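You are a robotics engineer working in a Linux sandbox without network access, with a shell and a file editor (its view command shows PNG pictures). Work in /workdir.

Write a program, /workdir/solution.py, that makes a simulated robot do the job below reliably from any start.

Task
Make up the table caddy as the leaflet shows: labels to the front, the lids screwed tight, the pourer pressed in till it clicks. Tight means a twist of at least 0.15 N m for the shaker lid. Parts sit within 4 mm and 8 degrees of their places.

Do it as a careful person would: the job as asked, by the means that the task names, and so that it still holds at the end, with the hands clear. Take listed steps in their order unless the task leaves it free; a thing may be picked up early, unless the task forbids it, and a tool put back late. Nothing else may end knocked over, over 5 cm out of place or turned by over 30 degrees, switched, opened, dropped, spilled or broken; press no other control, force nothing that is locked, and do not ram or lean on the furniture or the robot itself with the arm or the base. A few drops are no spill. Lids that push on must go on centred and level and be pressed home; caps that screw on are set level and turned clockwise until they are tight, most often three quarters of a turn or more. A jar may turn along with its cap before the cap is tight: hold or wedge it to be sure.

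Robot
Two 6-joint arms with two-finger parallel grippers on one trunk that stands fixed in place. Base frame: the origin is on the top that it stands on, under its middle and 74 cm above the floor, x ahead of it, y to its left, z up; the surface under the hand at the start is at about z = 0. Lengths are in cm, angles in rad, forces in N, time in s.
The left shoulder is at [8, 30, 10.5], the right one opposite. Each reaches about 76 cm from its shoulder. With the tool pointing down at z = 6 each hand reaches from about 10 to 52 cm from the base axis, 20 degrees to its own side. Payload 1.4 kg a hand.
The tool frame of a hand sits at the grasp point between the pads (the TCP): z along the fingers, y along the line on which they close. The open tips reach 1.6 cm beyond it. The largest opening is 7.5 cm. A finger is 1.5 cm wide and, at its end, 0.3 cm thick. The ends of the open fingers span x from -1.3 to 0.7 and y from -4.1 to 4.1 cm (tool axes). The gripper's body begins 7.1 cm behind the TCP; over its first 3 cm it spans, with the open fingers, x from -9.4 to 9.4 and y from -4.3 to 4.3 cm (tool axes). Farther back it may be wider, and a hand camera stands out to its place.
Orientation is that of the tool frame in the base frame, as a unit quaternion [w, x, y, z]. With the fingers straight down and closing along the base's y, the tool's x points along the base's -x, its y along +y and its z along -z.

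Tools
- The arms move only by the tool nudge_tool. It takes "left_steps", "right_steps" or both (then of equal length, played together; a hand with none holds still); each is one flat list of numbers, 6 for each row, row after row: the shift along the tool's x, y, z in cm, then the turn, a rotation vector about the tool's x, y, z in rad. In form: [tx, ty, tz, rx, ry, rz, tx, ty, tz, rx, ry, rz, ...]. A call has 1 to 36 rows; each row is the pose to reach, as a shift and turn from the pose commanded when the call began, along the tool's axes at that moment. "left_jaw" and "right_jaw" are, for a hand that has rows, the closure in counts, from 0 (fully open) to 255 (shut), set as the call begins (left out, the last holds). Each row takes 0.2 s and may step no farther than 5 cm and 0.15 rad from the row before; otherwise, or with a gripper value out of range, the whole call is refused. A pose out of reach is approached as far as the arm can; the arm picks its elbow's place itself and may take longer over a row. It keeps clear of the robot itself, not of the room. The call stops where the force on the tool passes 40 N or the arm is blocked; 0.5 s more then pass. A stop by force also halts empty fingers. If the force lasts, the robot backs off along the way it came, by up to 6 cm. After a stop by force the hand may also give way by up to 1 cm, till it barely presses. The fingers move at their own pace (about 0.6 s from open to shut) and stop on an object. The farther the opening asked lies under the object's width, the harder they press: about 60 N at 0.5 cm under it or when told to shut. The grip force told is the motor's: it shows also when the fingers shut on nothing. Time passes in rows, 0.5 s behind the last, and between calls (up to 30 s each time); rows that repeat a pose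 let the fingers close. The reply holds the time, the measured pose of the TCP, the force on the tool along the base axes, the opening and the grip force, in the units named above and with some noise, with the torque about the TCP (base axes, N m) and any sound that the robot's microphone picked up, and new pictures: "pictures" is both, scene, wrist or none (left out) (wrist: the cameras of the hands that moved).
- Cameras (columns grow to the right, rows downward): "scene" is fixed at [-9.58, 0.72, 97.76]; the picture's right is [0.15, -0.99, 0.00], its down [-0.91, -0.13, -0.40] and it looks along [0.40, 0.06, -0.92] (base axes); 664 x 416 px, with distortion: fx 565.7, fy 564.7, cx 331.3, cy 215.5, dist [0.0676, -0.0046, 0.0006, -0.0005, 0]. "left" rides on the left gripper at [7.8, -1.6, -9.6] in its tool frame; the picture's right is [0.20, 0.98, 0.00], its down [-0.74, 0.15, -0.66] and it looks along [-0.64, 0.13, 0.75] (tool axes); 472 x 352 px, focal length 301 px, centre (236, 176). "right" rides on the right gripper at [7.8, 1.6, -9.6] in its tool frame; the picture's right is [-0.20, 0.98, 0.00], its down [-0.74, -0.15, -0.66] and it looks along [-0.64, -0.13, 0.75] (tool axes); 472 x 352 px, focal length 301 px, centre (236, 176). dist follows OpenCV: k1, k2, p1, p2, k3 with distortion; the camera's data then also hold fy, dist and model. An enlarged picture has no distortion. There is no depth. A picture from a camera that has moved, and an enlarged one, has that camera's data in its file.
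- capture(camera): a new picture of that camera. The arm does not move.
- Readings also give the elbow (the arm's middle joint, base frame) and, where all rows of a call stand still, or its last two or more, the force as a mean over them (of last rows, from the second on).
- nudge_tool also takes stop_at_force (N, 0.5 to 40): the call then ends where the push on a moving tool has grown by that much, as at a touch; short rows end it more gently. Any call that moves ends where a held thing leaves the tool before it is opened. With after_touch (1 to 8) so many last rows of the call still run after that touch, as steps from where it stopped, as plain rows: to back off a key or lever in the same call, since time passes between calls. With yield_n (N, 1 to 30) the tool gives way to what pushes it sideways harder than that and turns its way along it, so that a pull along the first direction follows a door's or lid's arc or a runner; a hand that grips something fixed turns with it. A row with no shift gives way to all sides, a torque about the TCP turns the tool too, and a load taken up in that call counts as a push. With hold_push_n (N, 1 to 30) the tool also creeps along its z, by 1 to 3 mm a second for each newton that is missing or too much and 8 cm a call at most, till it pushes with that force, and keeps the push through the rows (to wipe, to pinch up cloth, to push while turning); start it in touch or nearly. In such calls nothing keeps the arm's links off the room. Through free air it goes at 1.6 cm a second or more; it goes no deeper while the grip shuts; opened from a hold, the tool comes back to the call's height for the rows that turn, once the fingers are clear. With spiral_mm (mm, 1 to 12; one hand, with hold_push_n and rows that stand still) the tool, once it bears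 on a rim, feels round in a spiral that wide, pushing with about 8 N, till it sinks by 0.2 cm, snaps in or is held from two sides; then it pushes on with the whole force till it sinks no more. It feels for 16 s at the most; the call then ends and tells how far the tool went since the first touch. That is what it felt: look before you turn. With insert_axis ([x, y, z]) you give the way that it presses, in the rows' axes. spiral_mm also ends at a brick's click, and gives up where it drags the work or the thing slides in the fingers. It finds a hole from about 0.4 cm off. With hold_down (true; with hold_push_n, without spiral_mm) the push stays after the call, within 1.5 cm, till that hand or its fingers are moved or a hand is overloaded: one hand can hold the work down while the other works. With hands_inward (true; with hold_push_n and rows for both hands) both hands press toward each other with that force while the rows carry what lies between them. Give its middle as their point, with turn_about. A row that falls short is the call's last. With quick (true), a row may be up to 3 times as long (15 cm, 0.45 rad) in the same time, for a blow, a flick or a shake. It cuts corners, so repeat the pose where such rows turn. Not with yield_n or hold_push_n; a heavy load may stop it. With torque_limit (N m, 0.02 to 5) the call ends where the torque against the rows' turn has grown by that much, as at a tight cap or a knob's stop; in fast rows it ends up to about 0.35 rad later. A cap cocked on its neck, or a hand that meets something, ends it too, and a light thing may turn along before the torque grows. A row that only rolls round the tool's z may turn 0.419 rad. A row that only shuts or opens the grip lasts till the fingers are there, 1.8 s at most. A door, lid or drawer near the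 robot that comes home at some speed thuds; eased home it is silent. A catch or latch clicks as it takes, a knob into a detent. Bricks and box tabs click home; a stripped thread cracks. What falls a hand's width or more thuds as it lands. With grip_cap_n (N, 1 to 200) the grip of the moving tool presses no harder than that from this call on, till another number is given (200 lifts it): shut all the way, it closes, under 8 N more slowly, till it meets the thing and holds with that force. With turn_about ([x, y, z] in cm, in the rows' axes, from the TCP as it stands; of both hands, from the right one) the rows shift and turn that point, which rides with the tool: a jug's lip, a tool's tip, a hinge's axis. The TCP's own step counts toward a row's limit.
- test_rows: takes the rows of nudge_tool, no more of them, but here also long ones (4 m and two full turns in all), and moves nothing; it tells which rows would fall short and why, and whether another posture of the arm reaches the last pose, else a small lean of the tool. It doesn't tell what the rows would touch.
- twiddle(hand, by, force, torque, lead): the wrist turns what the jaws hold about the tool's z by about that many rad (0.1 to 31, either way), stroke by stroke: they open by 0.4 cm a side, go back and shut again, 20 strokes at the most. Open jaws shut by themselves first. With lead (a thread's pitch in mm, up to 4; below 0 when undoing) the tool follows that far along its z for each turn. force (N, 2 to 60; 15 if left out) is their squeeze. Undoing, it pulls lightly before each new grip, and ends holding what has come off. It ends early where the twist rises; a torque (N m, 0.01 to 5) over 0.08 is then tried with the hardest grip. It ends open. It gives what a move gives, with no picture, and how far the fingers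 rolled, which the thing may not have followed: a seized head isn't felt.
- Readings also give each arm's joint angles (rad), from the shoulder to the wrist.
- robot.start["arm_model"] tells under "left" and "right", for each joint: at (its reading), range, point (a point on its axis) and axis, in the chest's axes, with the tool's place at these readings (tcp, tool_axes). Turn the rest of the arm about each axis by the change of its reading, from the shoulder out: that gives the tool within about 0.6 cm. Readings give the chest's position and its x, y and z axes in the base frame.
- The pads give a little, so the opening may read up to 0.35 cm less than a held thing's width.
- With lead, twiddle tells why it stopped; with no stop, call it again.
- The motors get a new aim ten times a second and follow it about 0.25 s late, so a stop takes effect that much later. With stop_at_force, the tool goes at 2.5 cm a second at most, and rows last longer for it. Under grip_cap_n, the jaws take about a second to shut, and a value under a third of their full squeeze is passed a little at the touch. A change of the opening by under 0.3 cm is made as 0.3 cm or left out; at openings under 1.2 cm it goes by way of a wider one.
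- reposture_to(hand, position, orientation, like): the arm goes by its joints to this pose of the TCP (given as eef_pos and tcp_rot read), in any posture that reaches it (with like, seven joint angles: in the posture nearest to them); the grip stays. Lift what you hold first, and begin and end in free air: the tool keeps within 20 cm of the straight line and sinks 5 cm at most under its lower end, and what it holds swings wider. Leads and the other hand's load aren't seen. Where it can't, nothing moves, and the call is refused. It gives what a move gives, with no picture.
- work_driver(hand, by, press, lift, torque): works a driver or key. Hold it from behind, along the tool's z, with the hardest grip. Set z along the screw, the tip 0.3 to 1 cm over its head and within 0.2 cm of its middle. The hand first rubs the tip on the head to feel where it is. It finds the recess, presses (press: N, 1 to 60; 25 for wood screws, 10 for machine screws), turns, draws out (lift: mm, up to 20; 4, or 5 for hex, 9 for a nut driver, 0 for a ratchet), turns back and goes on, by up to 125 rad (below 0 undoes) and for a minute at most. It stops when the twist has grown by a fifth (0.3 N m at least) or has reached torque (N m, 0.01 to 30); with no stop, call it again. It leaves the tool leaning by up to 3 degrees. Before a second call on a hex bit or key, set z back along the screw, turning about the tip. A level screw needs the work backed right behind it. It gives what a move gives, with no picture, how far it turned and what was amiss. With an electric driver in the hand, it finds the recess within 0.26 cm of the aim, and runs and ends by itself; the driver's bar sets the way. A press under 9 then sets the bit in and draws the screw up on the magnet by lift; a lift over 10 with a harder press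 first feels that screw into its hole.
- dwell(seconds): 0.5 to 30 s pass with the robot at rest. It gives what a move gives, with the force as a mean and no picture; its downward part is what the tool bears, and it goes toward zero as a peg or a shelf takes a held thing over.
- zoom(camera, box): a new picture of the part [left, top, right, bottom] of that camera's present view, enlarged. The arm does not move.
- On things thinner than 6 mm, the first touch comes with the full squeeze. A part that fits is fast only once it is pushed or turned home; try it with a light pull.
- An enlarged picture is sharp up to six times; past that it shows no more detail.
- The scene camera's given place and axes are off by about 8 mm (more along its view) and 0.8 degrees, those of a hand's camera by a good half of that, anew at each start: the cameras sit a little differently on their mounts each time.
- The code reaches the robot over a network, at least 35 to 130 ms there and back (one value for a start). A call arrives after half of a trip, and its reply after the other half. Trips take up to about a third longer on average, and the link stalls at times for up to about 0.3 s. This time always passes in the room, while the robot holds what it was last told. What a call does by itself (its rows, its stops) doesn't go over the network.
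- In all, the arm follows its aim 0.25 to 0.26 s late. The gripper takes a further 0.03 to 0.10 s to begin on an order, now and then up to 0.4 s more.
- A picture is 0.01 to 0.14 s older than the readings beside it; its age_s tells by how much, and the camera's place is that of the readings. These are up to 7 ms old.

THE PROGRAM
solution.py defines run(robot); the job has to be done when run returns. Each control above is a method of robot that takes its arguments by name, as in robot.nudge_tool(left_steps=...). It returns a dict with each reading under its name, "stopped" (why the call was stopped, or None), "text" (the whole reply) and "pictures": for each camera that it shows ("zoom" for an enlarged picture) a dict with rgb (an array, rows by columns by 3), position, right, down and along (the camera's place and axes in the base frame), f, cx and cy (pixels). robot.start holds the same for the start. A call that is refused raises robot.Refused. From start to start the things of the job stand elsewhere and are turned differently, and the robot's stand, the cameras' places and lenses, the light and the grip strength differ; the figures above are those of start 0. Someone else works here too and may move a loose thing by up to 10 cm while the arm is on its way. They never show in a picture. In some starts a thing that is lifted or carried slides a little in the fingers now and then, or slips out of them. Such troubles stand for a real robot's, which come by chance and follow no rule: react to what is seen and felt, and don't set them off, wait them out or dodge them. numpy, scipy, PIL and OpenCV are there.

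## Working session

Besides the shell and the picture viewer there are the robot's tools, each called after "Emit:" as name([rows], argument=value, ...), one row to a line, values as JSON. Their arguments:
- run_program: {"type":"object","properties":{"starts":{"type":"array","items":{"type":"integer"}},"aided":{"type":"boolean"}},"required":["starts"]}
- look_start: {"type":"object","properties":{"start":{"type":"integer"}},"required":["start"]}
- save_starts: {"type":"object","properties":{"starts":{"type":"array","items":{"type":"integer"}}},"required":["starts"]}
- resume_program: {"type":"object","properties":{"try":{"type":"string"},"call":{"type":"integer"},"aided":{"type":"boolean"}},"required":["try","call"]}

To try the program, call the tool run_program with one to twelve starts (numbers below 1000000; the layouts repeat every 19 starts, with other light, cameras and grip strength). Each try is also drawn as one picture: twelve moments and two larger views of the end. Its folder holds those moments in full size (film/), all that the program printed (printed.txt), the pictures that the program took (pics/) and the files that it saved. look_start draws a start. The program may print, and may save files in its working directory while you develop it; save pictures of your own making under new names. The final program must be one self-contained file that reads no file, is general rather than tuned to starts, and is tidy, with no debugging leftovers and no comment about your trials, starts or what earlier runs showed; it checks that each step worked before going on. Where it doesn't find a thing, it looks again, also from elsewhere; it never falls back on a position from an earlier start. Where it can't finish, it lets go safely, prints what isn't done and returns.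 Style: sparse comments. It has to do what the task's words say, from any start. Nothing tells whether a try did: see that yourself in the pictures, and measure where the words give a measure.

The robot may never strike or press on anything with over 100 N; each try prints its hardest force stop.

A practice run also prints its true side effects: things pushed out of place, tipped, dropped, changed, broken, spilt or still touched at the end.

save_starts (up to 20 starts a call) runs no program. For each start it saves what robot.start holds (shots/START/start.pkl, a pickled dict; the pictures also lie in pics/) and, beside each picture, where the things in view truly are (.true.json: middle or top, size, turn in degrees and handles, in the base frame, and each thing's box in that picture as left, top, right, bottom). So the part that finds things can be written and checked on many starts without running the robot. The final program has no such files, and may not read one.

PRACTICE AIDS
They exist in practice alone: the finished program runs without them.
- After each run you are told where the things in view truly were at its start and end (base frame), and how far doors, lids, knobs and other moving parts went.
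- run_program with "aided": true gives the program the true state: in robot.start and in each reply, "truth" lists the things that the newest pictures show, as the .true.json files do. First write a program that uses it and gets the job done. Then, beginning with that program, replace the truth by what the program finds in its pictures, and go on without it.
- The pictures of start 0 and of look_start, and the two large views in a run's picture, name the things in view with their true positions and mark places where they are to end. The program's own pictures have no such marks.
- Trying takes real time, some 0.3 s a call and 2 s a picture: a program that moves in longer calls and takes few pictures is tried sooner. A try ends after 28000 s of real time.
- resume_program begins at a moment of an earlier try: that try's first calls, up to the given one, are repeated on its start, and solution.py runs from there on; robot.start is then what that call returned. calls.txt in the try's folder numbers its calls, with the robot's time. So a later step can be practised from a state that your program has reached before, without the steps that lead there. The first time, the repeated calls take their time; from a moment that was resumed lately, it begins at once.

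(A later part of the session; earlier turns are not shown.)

```bash
cd /workdir && cat src/g_sight.py src/h_bench.py
```

```text
from f_calib import *  # BUILD


# ---------------------------------------------------------------- finding things

LIKELY = 0.6


def ramp(x, zero, one):
    return np.clip((x - zero) / (one - zero), 0, 1)


def raw_tones(shot):
    """Greenness (which warm or cool light leaves alone), warmth and brightness, as logarithms."""
    L = np.log(shot.smooth + 4)
    return np.dstack([L @ np.float32([-0.6, 1, -0.4]), L[..., 0] - L[..., 2], L.mean(2)])


def usual_tone(shots):
    return np.median(np.concatenate([raw_tones(shot)[shot.covered == 0][::7] for shot in shots]), 0)


def pixels_per_cm(shot):
    return shot.f * max(-shot.T[2, 2], 0.5) / max(shot.eye[2] - 2, 8)


def cue(shot, name):
    """How much each pixel looks like the named thing, from 0 to 1."""
    if name not in shot.cache:
        green, warm, light = np.moveaxis(raw_tones(shot) - shot.arm.tint, 2, 0)
        bright = light - np.median(light[shot.covered == 0][::7])
        plain = ramp(np.abs(green), 0.06, 0.035) * ramp(warm, 0.1, -0.08)
        if name == "cheese":
            like = ramp(green, 0.03, 0.06) * ramp(green, 0.22, 0.17) * ramp(light, -1, -0.4)
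            like *= ramp(warm - green, -0.05, 0.03) * ramp(warm, 0.85, 0.65)
        elif name == "chilli":
            like = ramp(green, -0.09, -0.17)
        elif name == "oregano":
            mirroring = ramp(warm - green, 0.32, 0.22) * ramp(light, -0.35, -0.6)
            like = ramp(green, 0.04, 0.1) * np.maximum(ramp(warm - green, 0.06, -0.02), mirroring)
        elif name == "oil":
            like = ramp(green, 0.05, 0.15) * ramp(warm - 2 * green, 0, 0.15) * ramp(light, 0.1, -0.25)
        elif name == "lid":
            disc = cv2.getStructuringElement(cv2.MORPH_ELLIPSE, (2 * int(0.22 * pixels_per_cm(shot)) + 3,) * 2)
            dots = ramp(cv2.morphologyEx(bright, cv2.MORPH_BLACKHAT, disc), 0.05, 0.2) * plain
            like = ramp(cv2.GaussianBlur(dots, (0, 0), 0.3 * pixels_per_cm(shot)), 0.04, 0.2)
        elif name == "bright":
            like = ramp(bright, -0.3, 0.5)
        else:
            like = plain * ramp(bright, -0.2, -0.55)
        shot.cache[name] = like.astype(np.float16)
    return shot.cache[name]


def votes(name, shots, points, size):
    """How much the shots agree that a blob of the named look lies at each point."""
    total, count = np.zeros(len(points)), np.zeros(len(points))
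    for shot in shots:
        open_, sigma = (shot.covered == 0).astype(np.float32), 0.5 * size * pixels_per_cm(shot)
        Q = apply(inv(shot.T), points)
        uv = shot.pixels(Q)
        inside = shot.open_at(uv) & (Q[:, 2] > 3)
        total += inside * shot.at(cv2.GaussianBlur(cue(shot, name) * open_, (0, 0), sigma), uv)
        count += inside * shot.at(cv2.GaussianBlur(open_, (0, 0), sigma), uv)
    return total / (count + 0.7)


def colour_scores(name, kind, poses, shot):
    """For many poses at once: how much of the thing's coloured part shows its colour, and how much is in view."""
    M = inv(shot.T) @ poses
    Q, normals = apply(M, kind.skin[:, :3]), kind.skin[:, 3:] @ np.swapaxes(M[:, :3, :3], 1, 2)
    uv = shot.pixels(Q)
    area = np.maximum(-(unit(Q) * normals).sum(-1), 0) * shot.open_at(uv) * (Q[..., 2] > 3)
    return (area * shot.at(cue(shot, name), uv)).sum(1), area.sum(1)


def appraise(name, kind, poses, shots):
    """Evidence for each of many like poses, from colour and from rough edges."""
    edges = np.sum([edge_scores(kind.shape, poses, shot, max(1, round(0.2 * pixels_per_cm(shot))), 80)
                    for shot in shots], 0)
    colour = np.sum([colour_scores(name, kind, poses, shot) for shot in shots], 0)
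    return 2 * edges[0] / (edges[1] + 20) + colour[0] / (colour[1] + 2)


def in_view(shots, p):
    return [shot for shot in shots if apply(inv(shot.T), p)[2] > 3 and shot.open_at(shot.project(p))]


def spread(thing, T, frame, *sigmas):
    """Information that holds a thing at T, given how far it may shift and turn along the axes of a frame."""
    A = adjoint(inv(frame) @ T)
    return A.T @ stiffness(*sigmas) @ A + np.diag([0] * 5 + [1e5 * thing.kind.round])


def on_table(thing, T, slide, lift, tilt, turn):
    return spread(thing, T, shift(apply(T, thing.kind.heart)), slide, slide, lift, tilt, tilt, turn)


def coloured(thing, fit, shots):
    views = fit.views or [fit.T] * len(shots)
    score, amount = np.sum([colour_scores(thing.name, thing.kind, T[None], shot) for T, shot in zip(views, shots)], 0)[:, 0]
    fit.colour = score / (amount + 1)
    return fit


def merit(fit):
    return fit.score / (fit.amount + 15) + 0.25 * fit.colour


def sure(fit):
    return merit(fit) > 0.76 and fit.support > 0.58 and fit.amount > 200


def plausible(thing, fit, looks):
    """Whether so many close looks bear a fit out: glass by its contents' colour, other things by their edges."""
    if thing.name in PRINT:
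        return fit.colour > min(0.12 * looks, 0.3) and merit(fit) > min(0.36 + 0.08 * looks, LIKELY)
    return fit.support > min(0.48 + 0.06 * looks, 0.62)


def track(thing, T, shot, prior):
    """The best fit near T to one close picture. It is tried from several sides, as glass shows each edge twice."""
    shape, scale = thing.kind.shape, shot.f / norm(shot.eye - apply(T, thing.kind.middle))
    draws = np.random.default_rng(0).normal(size=(1500, 6)) * np.linspace(0, 1.3, 1500)[:, None] ** 0.5
    poses = T @ twist(draws @ np.linalg.inv(np.linalg.cholesky(prior)))
    score, amount = edge_scores(shape, poses, shot, max(1, round(0.08 * scale)))
    marks = shot.project(apply(poses, shape.P[::len(shape.P) // 4])).reshape(len(poses), -1)
    starts = poses[[0] + distinct(marks, score / (amount + 15), 0.4 * scale, 7)]
    widths = np.geomspace(max(0.14 * scale, 2), max(0.04 * scale, 1), 4)

    def worth(fit):
        away = untwist(inv(T) @ fit.T)
        return fit.score / (fit.amount + 15) - 0.004 * away @ prior @ away

    best = max((fit_edges(shape, start, [shot], prior, widths, anchor=T, owner=thing) for start in starts), key=worth)
    return fit_edges(shape, best.T, [shot], prior, widths[[2, 3, 3]], anchor=T, owner=thing)


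def fuse(thing, T, shots, floors=()):
    """Joins the fits to several close pictures, each of whose cameras may be a little off."""
    fits = [track(thing, T, shot, on_table(thing, T, 0.4, 0.3, 0.06, 0.1)) for shot in shots]
    doubt = np.linalg.inv(on_table(thing, T, 0.2, 0.2, 0.01, 0.01))
    weights = [fit.support ** 2 * np.linalg.inv(np.linalg.inv(fit.info + np.eye(6)) + doubt) for fit in fits]
    pull = sum(weight @ untwist(inv(T) @ fit.T) for weight, fit in zip(weights, fits))
    T = T @ twist(np.linalg.solve(sum(weights) + 1e-3 * np.eye(6), pull))
    level = thing.kind.seated(T, floors) if floors else None
    score, amount = np.sum([(fit.score, fit.amount) for fit in fits], 0)
    return coloured(thing, Fit(T if level is None else level, score, amount, views=[fit.T for fit in fits]), shots)


def refit(thing, T, shots, room):
    """Fits a loose thing to all the shots at once, and seats it level if it nearly is."""
    shape, widths = thing.kind.shape, (6, 4, 3, 2, 1.4, 1)
    fit = fit_edges(shape, T, shots, on_table(thing, T, 1, 0.25, 0.1, 0.3), widths, 0.12, owner=thing)
    T = thing.kind.seated(fit.T, room.floors(apply(fit.T, thing.kind.middle)))
    if T is not None:
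        seated = fit_edges(shape, T, shots, on_table(thing, T, 1, 0.08, 0.001, 0.3), widths, 0.12, owner=thing)
        fit = seated if seated.support > fit.support - 0.03 else fit
    return coloured(thing, fit, shots)


def examine(thing, spot, shots, room):
    """The best fits among all the ways in which the thing may rest with its coloured part near a spot."""
    kind, steps, starts, scores = thing.kind, np.arange(-2, 3) * 0.6, [], []
    for R, lift in kind.rests:
        floors, low = room.floors(spot + R @ (kind.middle - kind.heart)), (kind.corners @ R[2]).min() - lift
        floors = floors[:1] if 0.1 < R[2, 2] < 0.99 else floors
        perch = spot[2] - kind.heart @ R[2] + low
        offsets = grid(steps, steps, (perch + steps[1:4] if perch > POCKET_FLOOR + 1.2 else np.array(floors)) - low)
        poses = pose(R, offsets + (spot - R @ kind.heart) * (1, 1, 0))
        score = appraise(thing.name, kind, poses, shots)
        starts.append(poses[score.argmax()])
        scores.append(score.max())
    starts = np.array(starts)
    picked = set(np.argsort(scores)[-2:]) | set(distinct(starts[:, :3, 2], scores, 0.25, 5))
    return sorted((refit(thing, starts[i], shots, room) for i in picked), key=merit, reverse=True)


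def neck_support(thing, fit, shots):
    """How clearly a jar's neck shows where the fit puts it: this tells the two ends of a lying jar apart."""
    fixed = stiffness(0.01, 0.01, 0.01, 0.001, 0.001, 0.001)
    necks = [fit_edges(thing.kind.neck, T, [shot], fixed, [max(1, 0.04 * shot.f / norm(shot.eye - T[:3, 3]))], owner=thing)
             for T, shot in zip(fit.views, shots)]
    return (3 + sum(neck.score for neck in necks)) / (10 + sum(neck.amount for neck in necks))


def make_out(thing, shots, room):
    """The best fit to close pictures of a thing that is about where it was thought to be."""
    kind, fits = thing.kind, examine(thing, thing.heart, shots, room)
    starts = [fits[i].T for i in distinct(np.array([f.T[:3, 2] for f in fits]), [merit(f) for f in fits], 0.15, 2)]
    if abs(starts[0][2, 2]) < 0.3:
        heart = apply(starts[0], kind.heart)
        starts.append(shift(heart) @ spin(2, np.pi) @ shift(-heart) @ starts[0])
    fits = [fuse(thing, T, shots, room.floors(apply(T, kind.middle))) for T in starts + [thing.T]]
    return max(fits, key=lambda fit: merit(fit) + (0.4 * neck_support(thing, fit, shots) if thing.name in PRINT else 0))


def search(thing, shots, area, room, ruled_out=()):
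    """Fits at the likeliest free places within an area (x0, y0, x1, y1), the best first."""
    kind, fits = thing.kind, []
    heights = np.unique([np.round((kind.heart - kind.corners) @ R[2] + lift + 0.4).max() for R, lift in kind.rests])
    points = grid(np.arange(area[0], area[2], 0.7), np.arange(area[1], area[3], 0.7), heights)
    above = apply(room["caddy"].T, grid(np.arange(-6, 6, 0.7), np.arange(-17, 17, 0.7), heights[-1] + np.arange(1, 14)))
    above = above[((above[:, :2] > area[:2]) & (above[:, :2] < area[2:])).all(1) & (room.gap(above, thing) < heights[-1] + 1)]
    points = np.r_[points, above]
    points = points[(room.gap(points, thing) > 0.9) & np.all([norm(points - spot, axis=1) > 3 for spot in ruled_out], 0)]
    vote = votes(thing.name, shots, points, kind.blob) - 0.6 * votes(thing.name, shots, points, 3.5 * kind.blob)
    for i in distinct(points, vote, 3.5, 4 if thing.name in PRINT else 10):
        nearest = sorted(in_view(shots, points[i]), key=lambda shot: norm(shot.eye - points[i]) / shot.f)
        if vote[i] > max(0.06, 0.4 * vote.max()) and nearest and not any(map(sure, fits)):
            fit = examine(thing, points[i], nearest[:5], room)[0]
            if room.gap(apply(fit.T, kind.heart[None]), thing) > 0.5:
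                fits.append(fit)
    return sorted(fits, key=merit, reverse=True)


def word_match(thing, T, shot):
    """How well the front of a jar at T shows its word; None if that side is not in good view."""
    width, height, ink = PRINT[thing.name]
    ys, zs = np.arange(1.9, -1.91, -0.05), thing.kind.label + np.arange(1.1, -1.11, -0.05)
    P = apply(T, grid(zs, ys, [-2.33])[:, ::-1])
    uv, way = shot.project(P), shot.eye - P.mean(0)
    plain = shot.open_at(uv[::9]) & shot.clear(P[::9], thing)
    if -unit(way) @ T[:3, 0] < 0.3 or shot.f / norm(way) < 12 or plain.mean() < 0.9:
        return None
    canvas = cv2.putText(np.zeros((120, 600), np.uint8), thing.name.upper(), (20, 90), cv2.FONT_HERSHEY_SIMPLEX, 2.5, 255, 9)
    x, y, w, h = cv2.boundingRect(canvas)
    word = cv2.resize(np.float32(canvas[y:y + h, x:x + w]), (round(20 * width), round(20 * height)), interpolation=cv2.INTER_AREA)
    word = cv2.GaussianBlur(np.pad(word, ((4, 4), (1, 1))), (0, 0), 1.2)
    patch = ink * np.log(shot.sample(shot.smooth, uv.reshape(len(zs), len(ys), 2)).mean(2) + 10)
    patch, word = (cv2.GaussianBlur(a, (0, 0), 0.8) - cv2.GaussianBlur(a, (0, 0), 4) for a in (patch, word))
    return float(cv2.matchTemplate(patch, word, cv2.TM_CCOEFF_NORMED).max())


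def read_sides(thing, views, shots):
    """For each side of a jar, the best match with its word; NaN for a side not yet seen."""
    marks = [[word_match(thing, T @ turn, shot) for T, shot in zip(views, shots)] for turn in thing.kind.symmetries]
    return np.array([max((mark for mark in side if mark is not None), default=np.nan) for side in marks])


def find_large(kind, shots, places, count):
    """Fits of a large thing that stands on the table at one of the places (x, y, turn)."""
    poses = pose(rot(2, places[:, 2]), places * (1, 1, 0))
    score, amount = np.sum([edge_scores(kind.shape, poses, shot, 4, 90) for shot in shots], 0)
    fits = [fit_edges(kind.shape, poses[i], shots, stiffness(2, 2, 0.03, 0.002, 0.002, 0.1), (6, 4, 3, 2, 1.4, 1), 0.1)
            for i in distinct(places, score / (amount + 100), 3.0, count)]
    return sorted(fits, key=lambda fit: -fit.score / (fit.amount + 100))
from g_sight import *  # BUILD


# ---------------------------------------------------------------- getting to know the table

PARTS = [("oil", CRUET), ("oregano", SHAKER), ("chilli", SHAKER), ("cheese", SHAKER), ("lid", LID), ("lid", LID),
         ("lid", LID), ("sign", SIGN), ("pourer", POURER)]


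class Bench:
    """The two arms and what they have found out."""

    def __init__(self, robot):
        self.robot, self.room = robot, Room()
        self.arms = [Arm(robot, side, self.room) for side in SIDES]
        self.arms[0].other, self.arms[1].other = self.arms[::-1]
        self.caddy = self.calibration = None
        self.shots, self.awake = [], False

    def use(self, arm):
        if not arm.other.held:
            arm.other.park()
        return arm

    def wake(self, attempt):
        """Calibrates the arms and finds all things, keeping high over the table till then."""
        self.room.things, self.shots = [], []
        self.room.unknown = [slab((14, -75, 0), (70, 75, 16)),
                             slab((0, -75, 0), (20, 75, 32), T=shift((43, 0, 0)) @ spin(1, np.pi / 6))]
        for arm in self.arms:
            arm.errors, arm.margin = ERROR_MEAN.copy(), 2.5
            arm.rise()
            arm.jaws(0)
        for arm in self.arms:
            arm.park()
        self.search_caddy()
        for arm in self.arms:
            self.study_caddy(self.use(arm), 5)
            arm.tint = usual_tone([shot for shot in self.shots if shot.arm is arm])
            self.survey(arm, 6)
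        self.take_stock()
        self.room.unknown = []
        for arm in self.arms[::-1]:
            self.study_caddy(self.use(arm), 4)
            arm.margin = 1.3
        self.shots, self.awake = [], True

    def search_caddy(self):
        for y, arm in itertools.product((0, 12, -12), self.arms):
            points = grid((27, 43), y + np.arange(-24, 25, 6), (3,))
            eyes, seen = self.use(arm).sights(points)
            arm.take_stance(3 * seen.mean(1) + unit(eyes - points.mean(0))[:, 2])
            fit = find_caddy(arm.look())
            if fit.support > 0.68 and fit.amount > 200:
                self.caddy = self.room.add(Thing("caddy", CADDY, fit.T))
                self.calibration = Calibration(self.arms, self.caddy)
                self.calibration.add(self.sight_caddy(arm)[0], fit)
                self.calibration.update()
                x, y = self.caddy.T[:2, 3]
                return self.room.fence(x + 36, y + 63, y - 76)
        raise Trouble("the caddy is not to be seen")

    def sight_caddy(self, arm):
        shot = screen_off(arm.look(), [thing for thing in self.room.things if thing is not self.caddy])
        self.shots.append(shot)
        return shot, lock_on_caddy(shot, self.caddy.T, 0.16 if self.calibration.good(arm) < 3 else 0.04)

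    def study_caddy(self, arm, count):
        """Looks at the caddy from postures unlike those so far."""
        points = apply(self.caddy.T, grid((-5, 5), (-14, -5, 5, 14), (3,)))
        tried, goal = [q for q, *_ in self.calibration.sightings[arm]], self.calibration.good(arm) + count
        for _ in range(2 * count):
            eyes, seen = arm.sights(points)
            far = norm(eyes - points.mean(0), axis=1)
            novelty = np.min([norm((arm.postures - q) * (1.5, 1, 1, 1.5, 1.5, 0.6), axis=1) for q in tried or [arm.q]], 0)
            i = arm.take_stance(novelty - 0.03 * far - 10 * np.maximum(0.75 - seen.mean(1), 0) - (far > 42)
                                - ((eyes[:, 2] - 3) / far < 0.5))
            tried.append(arm.postures[i])
            if self.calibration.add(*self.sight_caddy(arm)):
                self.calibration.update()
            if self.calibration.good(arm) >= goal:
                return
        raise Trouble(f"the {arm.side} arm could not be calibrated")

    # ------------------------------------------------------------ the parts

    def survey(self, arm, count, area=None):
        """Looks over an arm's side of the table, or an area (x0, y0, x1, y1), from where it has been seen least."""
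        near, far = sorted(self.caddy.T[1, 3] + arm.sign * np.array([6, 53]))
        x0, y0, x1, y1 = (16, near, 61, far) if area is None else area
        points = grid(np.linspace(x0, x1, 9), np.linspace(y0, y1, 9), (2, 11))
        self.use(arm).jaws(0)
        for _ in range(count):
            eyes, seen = arm.sights(points)
            cover = sum((shot.open_at(shot.project(points)) & (norm(points - shot.eye, axis=1) < 50)
                         for shot in self.shots), np.zeros(len(points)))
            worth = (seen * ramp(norm(eyes[:, None] - points, axis=2), 70, 35)) @ 0.45 ** cover / (0.45 ** cover).sum()
            novelty = np.min([norm(eyes - shot.eye, axis=1) for shot in self.shots[-4:]] or [eyes[:, 0]], 0)
            arm.take_stance(4 * worth + 0.03 * np.minimum(novelty, 15))
            self.shots.append(arm.look())

    def take_stock(self):
        for shot in self.shots:
            shot.T = shot.arm.tool(shot.q, shot.way) @ shot.arm.mount()
        x, y = self.caddy.T[:2, 3]
        places = grid(np.arange(x + 16, x + 36), np.arange(y - 30, y + 30), np.arange(-2, 3) * 0.05)
        self.room.add(Thing("leaflet", LEAFLET, find_large(LEAFLET, self.shots, places, 4)[0].T))
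        boards = []
        for sign in (1, -1):
            places = grid(np.arange(x - 7, x + 7, 0.7), y + sign * np.arange(21, 36, 0.7), np.arange(-4, 5) * 0.05)
            boards.append(self.room.add(Thing("board", BOARD, find_large(BOARD, self.shots, places, 3)[0].T)))
        grey = min(boards, key=lambda board: votes("bright", self.shots, apply(board.T, grid((-9, 0, 9), (-5, 5), [1])), 2).mean())
        self.room.add(Thing("cup", CUP, grey.T @ shift(CUP_ON_BOARD)))
        for name, kind in PARTS:
            thing = Thing(name, kind, np.eye(4))
            self.seek(thing, (11, y - 52, x + 24, y + 52))
            self.room.add(thing)
            if kind is SIGN and thing.T[2, 2] > 0.9:
                thing.faced = True
                self.room.add(Thing("rest", REST, thing.T @ shift((0, 0, -0.5))))

    def seek(self, thing, area):
        """Finds a thing in the latest pictures, and takes more where they don't show it."""
        last_seen, ruled_out = thing.T, []
        for _ in range(4):
            fits = search(thing, [screen_off(shot, self.room.things) for shot in self.shots], area, self.room, ruled_out)
            say("   seek", thing.name, *("%.2f %.2f %.0f %.2f %s" % (merit(fit), fit.support, fit.amount, fit.colour, fit.T[:3, 3].round()) for fit in fits[:3]))  # DEBUG
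            for fit in [fit for fit in fits if merit(fit) > 0.5][:3]:
                thing.T, thing.faced = fit.T, False
                if sure(fit) or self.measure(thing):
                    return
                ruled_out.append(apply(fit.T, thing.kind.heart))
            thing.T, area = last_seen, self.room.area
            for arm in self.arms:
                self.survey(arm, 2)
        raise Trouble(f"the {thing.name} is not to be found")

    def come_near(self, thing, earlier, unread):
        """Gives a free arm, brought to see a thing from a new side; unread are normals of faces that are still to be seen."""
        points, merits = thing.bounds, {}
        for arm in [arm for arm in self.arms if not arm.held]:
            eyes, seen = arm.sights(np.r_[points, (points + thing.middle) / 2])
            far, way = norm(eyes - thing.middle, axis=1), unit(eyes - thing.middle)
            novelty = np.min([norm(way - unit(shot.eye - thing.middle), axis=1) for shot in earlier] or [far], 0)
            merits[arm] = (4 * seen.mean(1) - 0.04 * np.abs(far - 20) + 1.5 * np.minimum(novelty, 0.9)
                           - 2 * np.abs(way[:, 2] - 0.7) + sum(ramp(way @ n, 0.33, 0.5) for n in unread))
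        arm = max(merits, key=lambda arm: np.sort(merits[arm])[-20] + 0.02 * arm.sign * thing.middle[1])
        others = screen_off(arm.lens, self.room.things)

        def in_sight(i):
            others.T = arm.cameras[1][i]
            return 4 * others.clear((points + thing.middle) / 2 + 0.3 * UP, thing).mean()

        self.use(arm).take_stance(merits[arm], in_sight)
        return arm

    def close_up(self, thing, earlier, unread=(), also=None):
        points = thing.bounds
        more = also.corners if also else 2 * thing.heart - points if abs(thing.T[2, 2]) < 0.3 else points
        return screen_off(self.come_near(thing, earlier, unread).look(np.r_[points, more]), self.room.things)

    def measure(self, thing, label=False):
        """Looks at a thing from two sides or more, if need be till its label's side is known; tells if it is there."""
        shots, unread = [], ()
        for _ in range(6):
            shots.append(self.close_up(thing, shots, unread))
            fit = make_out(thing, shots, self.room)
            say("   measure", thing.name, len(shots), "%.2f %.2f %.0f %.2f" % (merit(fit), fit.support, fit.amount, fit.colour), shot=shots[-1], fits=[(thing, fit.T)])  # DEBUG
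            if not plausible(thing, fit, len(shots)) or self.room.taken(thing, fit.T):
                return False
            thing.move_to(fit.T)
            if label and not thing.faced:
                unread = self.read_label(thing, fit, shots)
            if len(shots) > 1 and merit(fit) > LIKELY + 0.05 and (thing.faced or not len(unread)):
                break
        return True

    def inspect(self, thing):
        for _ in range(3):
            if self.measure(thing, thing.name in PRINT):
                return
            self.relocate(thing)
        raise Trouble(f"the {thing.name} cannot be made out")

    def read_label(self, thing, fit, shots):
        """Turns a jar's frame to its label, if that can be told; gives the sides that may still be looked at."""
        marks = read_sides(thing, [thing.alike(T) for T in fit.views], shots)
        say("   marks", marks)  # DEBUG
        blank = marks < 0.58
        if np.nan_to_num(marks).max() > 0.68 or (blank.sum() == 3 and len(shots) > 2):
            thing.T, thing.faced = thing.T @ spin(2, np.pi / 2 * np.nan_to_num(marks, nan=0.6).argmax()), True
        normals = -(thing.T[:3, :3] @ rot(2, np.arange(4) * np.pi / 2))[:, :, 0]
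        return normals[(~blank | blank.all()) & (normals[:, 2] > -0.5)]

    def relocate(self, thing):
        """Looks round for a thing that is not where it was, keeping above wherever it may be."""
        self.shots, (x, y, _) = [], thing.middle
        for arm in self.arms:
            arm.rise()
        self.room.unknown = [slab((x - 14, y - 14, 0), (x + 14, y + 14, thing.kind.height + CADDY_TOP))]
        area = np.clip((x - 15, y - 15, x + 15, y + 15), self.room.area[:2] * 2, self.room.area[2:] * 2)
        try:
            self.survey(self.arms[int(y < 0)], 4, area)
            self.seek(thing, area)
        finally:
            self.room.unknown = []

    def check_caddy(self):
        """Looks where the caddy stands now, from where the arms were calibrated; what is in it goes along."""
        points = apply(self.caddy.T, grid((-7, 7), (-19, -6, 6, 19), (3,)))
        for arm in self.arms[::-1 if points[:, 1].mean() < 0 else 1] * 2:
            eyes, seen = arm.sights(points)
            way = unit(eyes - points.mean(0))
            strange = np.min([norm(arm.postures - q, axis=1) for q, *_ in self.calibration.sightings[arm]], 0)
            self.use(arm).take_stance(3 * seen.mean(1) + way[:, 2] - 0.5 * way[:, 0] - 5 * strange + arm.random.random(len(eyes)))
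            shot = screen_off(arm.look(), [thing for thing in self.room.things if thing is not self.caddy])
            fit = lock_on_caddy(shot, self.caddy.T, 0.04)
            fit = fit if fit.support > 0.7 else find_caddy(shot)
            say("  caddy at %.2f %.0f" % (fit.support, fit.amount), fit.T[:3, 3] - self.caddy.T[:3, 3], shot=shot, fits=[(self.caddy, fit.T)])  # DEBUG
            if fit.support > 0.62 and fit.amount > 120:
                move = pose(rot(2, np.arctan2(fit.T[1, 0], fit.T[0, 0])), fit.T[:3, 3] * (1, 1, 0)) @ inv(self.caddy.T)
                if norm(apply(move, points) - points, axis=1).max() > 0.4:
                    for thing in [thing for thing in self.room.things if self.in_caddy(thing)]:
                        thing.T = move @ thing.T
                return
        raise Trouble("the caddy is not to be seen")

    def in_caddy(self, thing):
        return (np.abs(apply(inv(self.caddy.T), thing.middle)[:2]) < CADDY.solids[0].half[:2]).all()
```

```bash
cd /workdir && cat src/i_plan.py src/j_hands.py
```

```text
from h_bench import *  # BUILD


# ---------------------------------------------------------------- choosing holds

DOWN = pose(np.diag([-1.0, 1.0, -1.0]))
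SPARE, LIFT, REGRASP = 1.6, 3.8, 6.0


def raised(T, height):
    return shift(np.multiply.outer(height, UP)) @ T


def backed(T, distance):
    return T @ shift(-np.multiply.outer(distance, UP))


class Holds:
    """The ways to take a kind of thing: tool poses G in its frame, and for each the width, drawback and standoff.

    A family is (width, drawback, turns about the thing's axis, tilts from above, heights on the axis, depths short of it).
    """

    def __init__(self, kind, *families):
        rows = np.concatenate([grid([width], [drawback], *rest) for width, drawback, *rest in families])
        width, drawback, turn, tilt, height, depth = rows.T
        G = backed(pose(rot(2, np.radians(turn)) @ rot(1, np.radians(tilt)), np.outer(height, UP)) @ DOWN, depth)
        backs, gaps = np.arange(0, 8.1, 0.5), np.zeros((17, len(G)))
        solids = [Solid(raised(s.T, 50), s.half, s.corner) for s in kind.solids]
        for w in np.unique(width):
            hand = hand_spheres(1, min(w + SPARE, FULL_OPENING))
            for i, back in enumerate(backs):
                gaps[i, width == w] = clearance(apply(raised(backed(G[width == w], back), 50), hand[:, :3]), hand[:, 3], solids)
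        keep = (gaps.min(0) > 0.2) & (gaps[-1] > 1.3)
        self.G, self.width, self.tilt, self.usual = G[keep], width[keep], tilt[keep], drawback[keep] < 2
        self.drawback = (drawback + 0.6 * depth + np.minimum(np.abs(tilt), 45) / 45)[keep]
        self.standoff = np.maximum(backs[(gaps > 1.3).argmax(0)], 2.5)[keep]


def jar_holds(kind, heights):
    tilts = range(-120, 121, 15)
    return Holds(kind, (4.6, 0, range(0, 360, 90), tilts, heights, (0, 0.8)),
                 (5.9, 4, range(45, 360, 90), tilts, heights, (0, 0.8)))


ROUND = range(0, 360, 15)
HOLDS = {
    SHAKER: jar_holds(SHAKER, (3.2, 4.6)),
    CRUET: jar_holds(CRUET, (4.4, 6.0, 7.3)),
    LID: Holds(LID, (4.4, 0, ROUND, range(-180, 180, 15), [0.95], [1.13])),
    POURER: Holds(POURER, (2.5, 0, ROUND, range(-30, 31, 15), [2.25], [1.15]),
                  (2.5, 0, ROUND, [s * t for s in (-1, 1) for t in range(45, 106, 15)], [2.3], [1.1]),
                  (0.66, 2, ROUND, (-105, -90, -75, -60, 60, 75, 90, 105), (4.4, 5.2), [1.0]),
                  (1.7, 2, ROUND, (-105, -90, -75, 75, 90, 105), [0.0], [1.1])),
    SIGN: Holds(SIGN, (0.48, 0, (90, 270), range(-105, 106, 15), (10.2, 11.7), [0]),
                (5.56, 1.9, (0, 180), range(-105, 106, 15), [11.5], (0, 1.45))),
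}


def awkwardness(arm, thing, poses, lift, among=True):
    """For each pose of a thing and each hold on it, how hard it is for the arm to come and go; inf if it can't."""
    holds = HOLDS[thing.kind]
    tools = poses[:, None] @ holds.G
    cost = np.full(tools.shape[:2], np.inf)
    for width in np.unique(holds.width):
        opening = min(width + SPARE, FULL_OPENING)
        hand = hand_spheres(arm.sign, opening)[::2]
        p, g = np.nonzero(among & (holds.width == width) & (tools[..., 2, 2] < 0.2))
        above = (tools[p, g, 2, :3] @ hand[:, :3].T - hand[:, 3]).min(1, initial=9) + tools[p, g, 2, 3] > 0
        p, g = p[above], g[above]
        T, back = tools[p, g], holds.standoff[g]
        stages = np.stack([T, backed(T, back / 2), backed(T, back), raised(T, lift)])
        near = (arm.leeway(backward(inv(arm.base(arm.errors)) @ stages) - arm.errors[3:9]) > 0).all(0)
        if near.any():
            Q, p, g = arm.solve(stages[:, near]), p[near], g[near]
            leeway = arm.leeway(Q).min(0)
            gap = arm.gaps(np.nan_to_num(Q).reshape(-1, 6), opening, (thing,), alone=True).reshape(4, -1).min(0)
            hard = 3 * ramp(leeway, 0.25, 0.02) ** 2 + 3 * ramp(gap, 1.3, 0.1) ** 2 + holds.drawback[g]
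            cost[p, g] = np.where((leeway > 0.02) & (gap > 0.12), hard, np.inf)
    return cost


def on_floor(kind, T, floor):
    return raised(T, floor - apply(T, kind.corners)[..., 2].min(-1))


def resting_places(thing, room):
    """Poses on the free table where a thing may be set down: the usual way up, or lying as it is."""
    kind, y = thing.kind, room["caddy"].T[1, 3]
    solids = room.solids((thing,))
    spots = grid(np.arange(15, 34), y + np.arange(-22, 23), [0.4])
    gap = np.min([s.distance(apply(inv(s.T), spots)) for s in solids], 0)
    spots = spots[distinct(spots, np.minimum(gap, 8) + 0.01 * spots[:, 0], 5, 6)] * (1, 1, 0)
    ways = [next(R for R, lift in kind.rests if not lift)]
    level = kind.seated(on_floor(kind, thing.T, 0), [0])
    if level is not None and abs(level[2, 2]) < 0.1 and kind is not SIGN:
        on_edge = kind.sides == 4 and np.abs(level[2, :2]).min() > 0.5
        ways += list(level[:3, :3] @ rot(2, np.radians([0, -45, 45] if on_edge else [0])))
    R = (rot(2, np.radians(np.arange(0, 360, 20)))[:, None] @ ways).reshape(-1, 3, 3)
    poses = on_floor(kind, pose(R, spots[:, None] - R @ kind.middle).reshape(-1, 4, 4), 0)
    spheres = thing.spheres()
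    P = apply(poses, spheres[:, :3])
    return poses[np.min([s.distance(apply(inv(s.T), P)).min(1) for s in solids], 0) > 1.5]


@dataclass
class Goal:
    """Where a thing is to end, how high above that it is brought, and what each hold costs an arm there besides."""
    T: np.ndarray
    hover: float
    extra: object = lambda arm: 0.0


@dataclass
class Leg:
    """One carry: the thing, as the jaws will hold it, is taken from start to end."""
    arm: Arm
    hold: int
    start: np.ndarray
    end: np.ndarray
    final: bool
    cost: float


def plan(arms, thing, goal, whim):
    """The first leg of the easiest way to a goal; without one, to an upright stand. whim shuffles the choice."""
    kind, holds = thing.kind, HOLDS[thing.kind]
    rolls = np.radians([0, -12, 12, -24, 24] if kind.sides == 4 and abs(thing.T[2, 2]) < 0.3 else [0])
    starts = on_floor(kind, thing.T @ spin(2, rolls), thing.corners[:, 2].min())
    take = np.array([awkwardness(arm, thing, starts, LIFT) + 12 * np.abs(rolls)[:, None] for arm in arms])
    take += whim * arms[0].random.random(take.shape)
    finals, finish = np.zeros((0, 4, 4)), np.zeros((2, 0, len(holds.G)))
    if goal:
        finals = goal.T @ kind.symmetries[:1 if thing.faced else None:15 if kind.round else 1]
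        finish = np.array([awkwardness(arm, thing, finals, goal.hover) + goal.extra(arm) for arm in arms])
    ends, put, direct = finals, finish, finish.min(1, initial=np.inf)
    total = take.min(1) + direct
    for among in (holds.usual | np.isfinite(take).any((0, 1)), True):
        if total.min() < (np.inf if among is True else take.min() + min(direct.min(), 99) + REGRASP):
            break
        places = resting_places(thing, arms[0].room)
        rest = np.array([awkwardness(arm, thing, places, LIFT, among) for arm in arms])
        to_go = np.where((places[:, 2, 2] > 0.9) & (goal is None), 0, np.inf)
        for _ in range(3):
            onward = np.minimum(direct, (rest + to_go[:, None] + REGRASP).min(1, initial=np.inf))
            to_go = np.minimum(to_go, (rest + onward[:, None]).min((0, 2)))
        ends, put = np.r_[finals, places], np.concatenate([finish, rest + to_go[:, None] + REGRASP], 1)
        total = take.min(1) + put.min(1, initial=np.inf)
    if np.isinf(total.min()):
        raise Trouble(f"no arm can bring the {thing.name} to its place")
    a, g = np.unravel_index(total.argmin(), total.shape)
    end = put[a, :, g].argmin()
    return Leg(arms[a], g, starts[take[a, :, g].argmin()], ends[end], end < len(finals), total.min())
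from i_plan import *  # BUILD


# ---------------------------------------------------------------- handling things

class Hands(Bench):
    """Taking, carrying and setting down, each checked by sight."""

    def glance(self, arm):
        return screen_off(arm.look(), self.room.things)

    def grasp(self, thing, leg):
        arm, holds = self.use(leg.arm), HOLDS[thing.kind]
        G, width, standoff = holds.G[leg.hold], holds.width[leg.hold], holds.standoff[leg.hold]
        arm.jaws(min(width + SPARE + 3 * apart(thing.T, leg.start)[1], FULL_OPENING))
        Q = arm.solve(backed(leg.start @ G, standoff + np.array([1.5, 0.7, 0])))
        good = (arm.leeway(Q) > 0.03) & (arm.gaps(np.nan_to_num(Q)) > arm.margin)
        arm.travel(Q[good.argmax() if good.any() else -1])
        shot = self.glance(arm)
        fit = coloured(thing, track(thing, thing.T, shot, on_table(thing, thing.T, 0.4, 0.2, 0.015, 0.05)), [shot])
        say("   pregrasp %.2f %.2f %.0f" % (merit(fit), fit.colour, fit.amount), fit.T[:3, 3] - thing.T[:3, 3], shot=shot, fits=[(thing, fit.T)])  # DEBUG
        if merit(fit) < 0.5:
            raise Trouble(f"the {thing.name} is no longer where it was")
        T = fit.T @ inv(thing.T) @ leg.start @ G
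        arm.glide(backed(T, standoff))
        arm.settle(backed(T, standoff), 0.15, 2)
        if arm.glide(T, 0.8) or apart(arm.tool(), T)[0] > 1.2 or arm.settle(T, 0.08, 4) > 0.7:
            arm.glide(backed(T, standoff))
            raise Trouble(f"the hand met something on its way to the {thing.name}")
        arm.jaws(0)
        say("   shut", arm=arm, T=T)  # DEBUG
        if not -0.45 < arm.opening - width < 0.45:
            self.release(arm, width, standoff)
            raise Trouble(f"the jaws did not close well on the {thing.name}")
        arm.held, arm.grip, arm.leg, arm.clasp = thing, inv(G), leg, arm.opening
        thing.T = leg.start = T @ arm.grip

    def lift(self, arm):
        stopped = arm.glide(raised(arm.leg.start @ inv(arm.grip), LIFT + 0.3), 0.7)
        if stopped:
            raise Trouble(f"the {arm.held.name} could not be lifted: {stopped}")
        self.check_hold(arm)

    def check_hold(self, arm):
        """Measures how a thing sits in the fingers, in which it may have slid; gives the picture."""
        thing = arm.held
        if arm.emptied():
            raise Trouble(f"the {thing.name} slipped out of the fingers")
        shot, fits = self.glance(arm), []
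        tool = arm.tool(shot.q, shot.way)
        holds = HOLDS[thing.kind]
        # A jar that keeps the jaws wider than its faces is rolled between them.
        roll = 0.6 * max(arm.opening - holds.width[arm.leg.hold] + 0.02, 0) * (thing.name in PRINT)
        # A slight swing of the flat sign does not show from here.
        swing = 0.002 if thing.kind is SIGN else 0.05
        tries = [(tool @ grip, 0.2, swing) for grip in (arm.grip, inv(holds.G[arm.leg.hold]))]
        tries += [(raised(tool @ arm.grip, -drop), 0.6, 0.15) for drop in (0.7, 2, 3.5, 5)]
        for T, slide, swing in tries:
            prior = spread(thing, T, tool, slide, 0.06, slide, 0.012, swing, 0.012)
            prior = np.linalg.inv(np.linalg.inv(prior) + np.diag([0] * 5 + [roll ** 2]))
            fits.append(coloured(thing, track(thing, T, shot, prior), [shot]))
        fit = fits[np.argmax([merit(fit) for fit in fits] + np.array([0.07, 0.05, 0, 0, 0, 0]))]
        say("   hold %.2f %.2f %.0f" % (merit(fit), fit.colour, fit.amount), untwist(inv(tool) @ fit.T @ inv(arm.grip)) * (1, 1, 1, 57, 57, 57), shot=shot, fits=[(thing, fit.T)])  # DEBUG
        if fit is not fits[0]: say(" slid %.2f %.2f" % (merit(fit), merit(fits[0])), untwist(inv(tool) @ fit.T @ inv(arm.grip)) * (1, 1, 1, 57, 57, 57), versus(Thing(thing.name, thing.kind, fit.T, thing.faced)))  # DEBUG
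        if merit(fit) > 0.47:
            arm.grip, thing.T = inv(tool) @ fit.T, fit.T
        elif fits[0].amount > 35:
            raise Trouble(f"the {thing.name} cannot be made out in the fingers")
        if abs(arm.opening - arm.clasp) > 0.6:
            raise Trouble(f"the {thing.name} has slid from its hold")
        return screen_off(shot, self.room.things)

    def poise(self, arm, T, hover, locate):
        """Carries a thing to a height over its place T, which locate finds anew in each picture.

        Gives the tool's pose for that place.
        """
        arm.travel(arm.solve(raised(T @ inv(arm.grip), hover)))
        for _ in range(5):
            found = locate(self.check_hold(arm))
            tool = (arm.held.alike(found) if arm.held.kind.round else found) @ inv(arm.grip)
            far, turned = apart(arm.tool(), raised(tool, hover))
            say("   poise", arm=arm, T=raised(tool, hover))  # DEBUG
            if far < 0.3 and turned < 0.025:
                return tool
            if arm.gaps(arm.line(arm.tool(), T @ inv(arm.grip))[-1:])[0] < -0.3 or arm.glide(raised(tool, hover)):
                break
            arm.settle(raised(tool, hover), 0.1, 3)
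        raise Trouble(f"the {arm.held.name} could not be brought over its place")

    def lower(self, arm, tool):
        """Lets the held thing down till it bears on something; gives how high over the tool pose that is."""
        for height in np.arange(arm.tool()[2, 3] - tool[2, 3] - 0.4, -1.4, -0.4):
            arm.settle(raised(tool, height), 0, 1)
            say("   lower", arm=arm, T=raised(tool, height))  # DEBUG
            if arm.tool()[2, 3] - tool[2, 3] - height + 0.06 * (arm.force[2] + arm.held.kind.weight) > 0.58 or arm.emptied():
                break
        return arm.tool()[2, 3] - tool[2, 3]

    def feed(self, arm, aim, rim, pitch):
        """Feels the held thing down into an opening whose rim it meets so high over its place.

        aim() gives the tool's pose for that place; it is asked anew after every few misses.
        """
        for k in range(24):
            if k % 4 == 0:
                T = tool = aim()
                over = rim + 0.45
            else:
                T = shift(pitch * np.sqrt(k) * np.array([np.cos(2.4 * k), np.sin(2.4 * k), 0])) @ tool
            arm.settle(raised(T, over), 0.05, 6)
            say("   over", arm=arm, T=raised(T, over))  # DEBUG
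            reached = self.lower(arm, T)
            if arm.emptied():
                raise Trouble(f"the {arm.held.name} slipped out of the fingers")
            if reached < min(0.7, rim / 2):
                return
            over = max(reached, rim - 0.3) + 0.5
            arm.glide(raised(T, over))
        raise Trouble(f"the {arm.held.name} does not go in")

    def release(self, arm, width, standoff):
        arm.held = None
        arm.relax()
        arm.jaws(min(width + SPARE - 0.4, FULL_OPENING))
        arm.withdraw(standoff)

    def let_go(self, arm, T):
        """Leaves the held thing at T."""
        holds, thing = HOLDS[arm.held.kind], arm.held
        self.release(arm, holds.width[arm.leg.hold], holds.standoff[arm.leg.hold] + 0.5)
        thing.T = T

    def set_down(self, arm, T):
        tool = self.poise(arm, T, 2.0, lambda shot: T)
        arm.glide(raised(tool, 0.6), 0.5)
        self.lower(arm, tool)
        self.let_go(arm, T)

    def put_back(self, arm):
        """Sets the held thing down by feel, where it was taken from or on the free table."""
        with contextlib.suppress(Trouble):
            self.check_hold(arm)
        thing = arm.held
        places = np.r_[[arm.leg.start], resting_places(thing, self.room), [on_floor(thing.kind, thing.T, 0)]]
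        tools = places @ inv(arm.grip)
        Q = arm.solve(np.array([tools, raised(tools, LIFT)]))
        good = (arm.leeway(Q).min(0) > 0) & (arm.gaps(np.nan_to_num(Q[0]), alone=True) > -0.15)
        far, turned = apart(arm.tool(), tools)
        cost = np.where(good, far + 10 * turned + 15 * (np.arange(len(far)) > 0), np.inf)
        best = np.r_[cost[:-1], 1e3].argmin()
        T, tool = places[best], tools[best]
        say(" put back", best, T[:3, 3], T[2, 2])  # DEBUG
        if norm(arm.tool()[:2, 3] - tool[:2, 3]) > 1 or turned[best] > 0.1:
            arm.rise(arm.aim[2, 3] + 4)
            arm.travel(Q[1, best])
        arm.settle(raised(tool, max(arm.tool()[2, 3] - tool[2, 3], 0.5)), 0.1, 3)
        rim = self.lower(arm, tool)
        if rim > 0.8 and T[2, 2] > 0.99 and thing.kind in (SIGN, POURER):
            self.feed(arm, lambda: tool, rim, 0.1)
        self.let_go(arm, T)

    def spot_caddy(self, shot):
        fit = track(self.caddy, self.caddy.T, shot, spread(self.caddy, self.caddy.T, self.caddy.T, 0.3, 0.3, 0.15, 0.006, 0.006, 0.015))
        say("   caddy %.2f %.0f" % (fit.support, fit.amount), untwist(inv(self.caddy.T) @ fit.T) * (1, 1, 1, 57, 57, 57), shot=shot, fits=[(self.caddy, fit.T)])  # DEBUG
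        if fit.amount < 30:
            return self.caddy.T
        if fit.support < 0.55:
            raise Trouble("the caddy is no longer where it was")
        return fit.T
```

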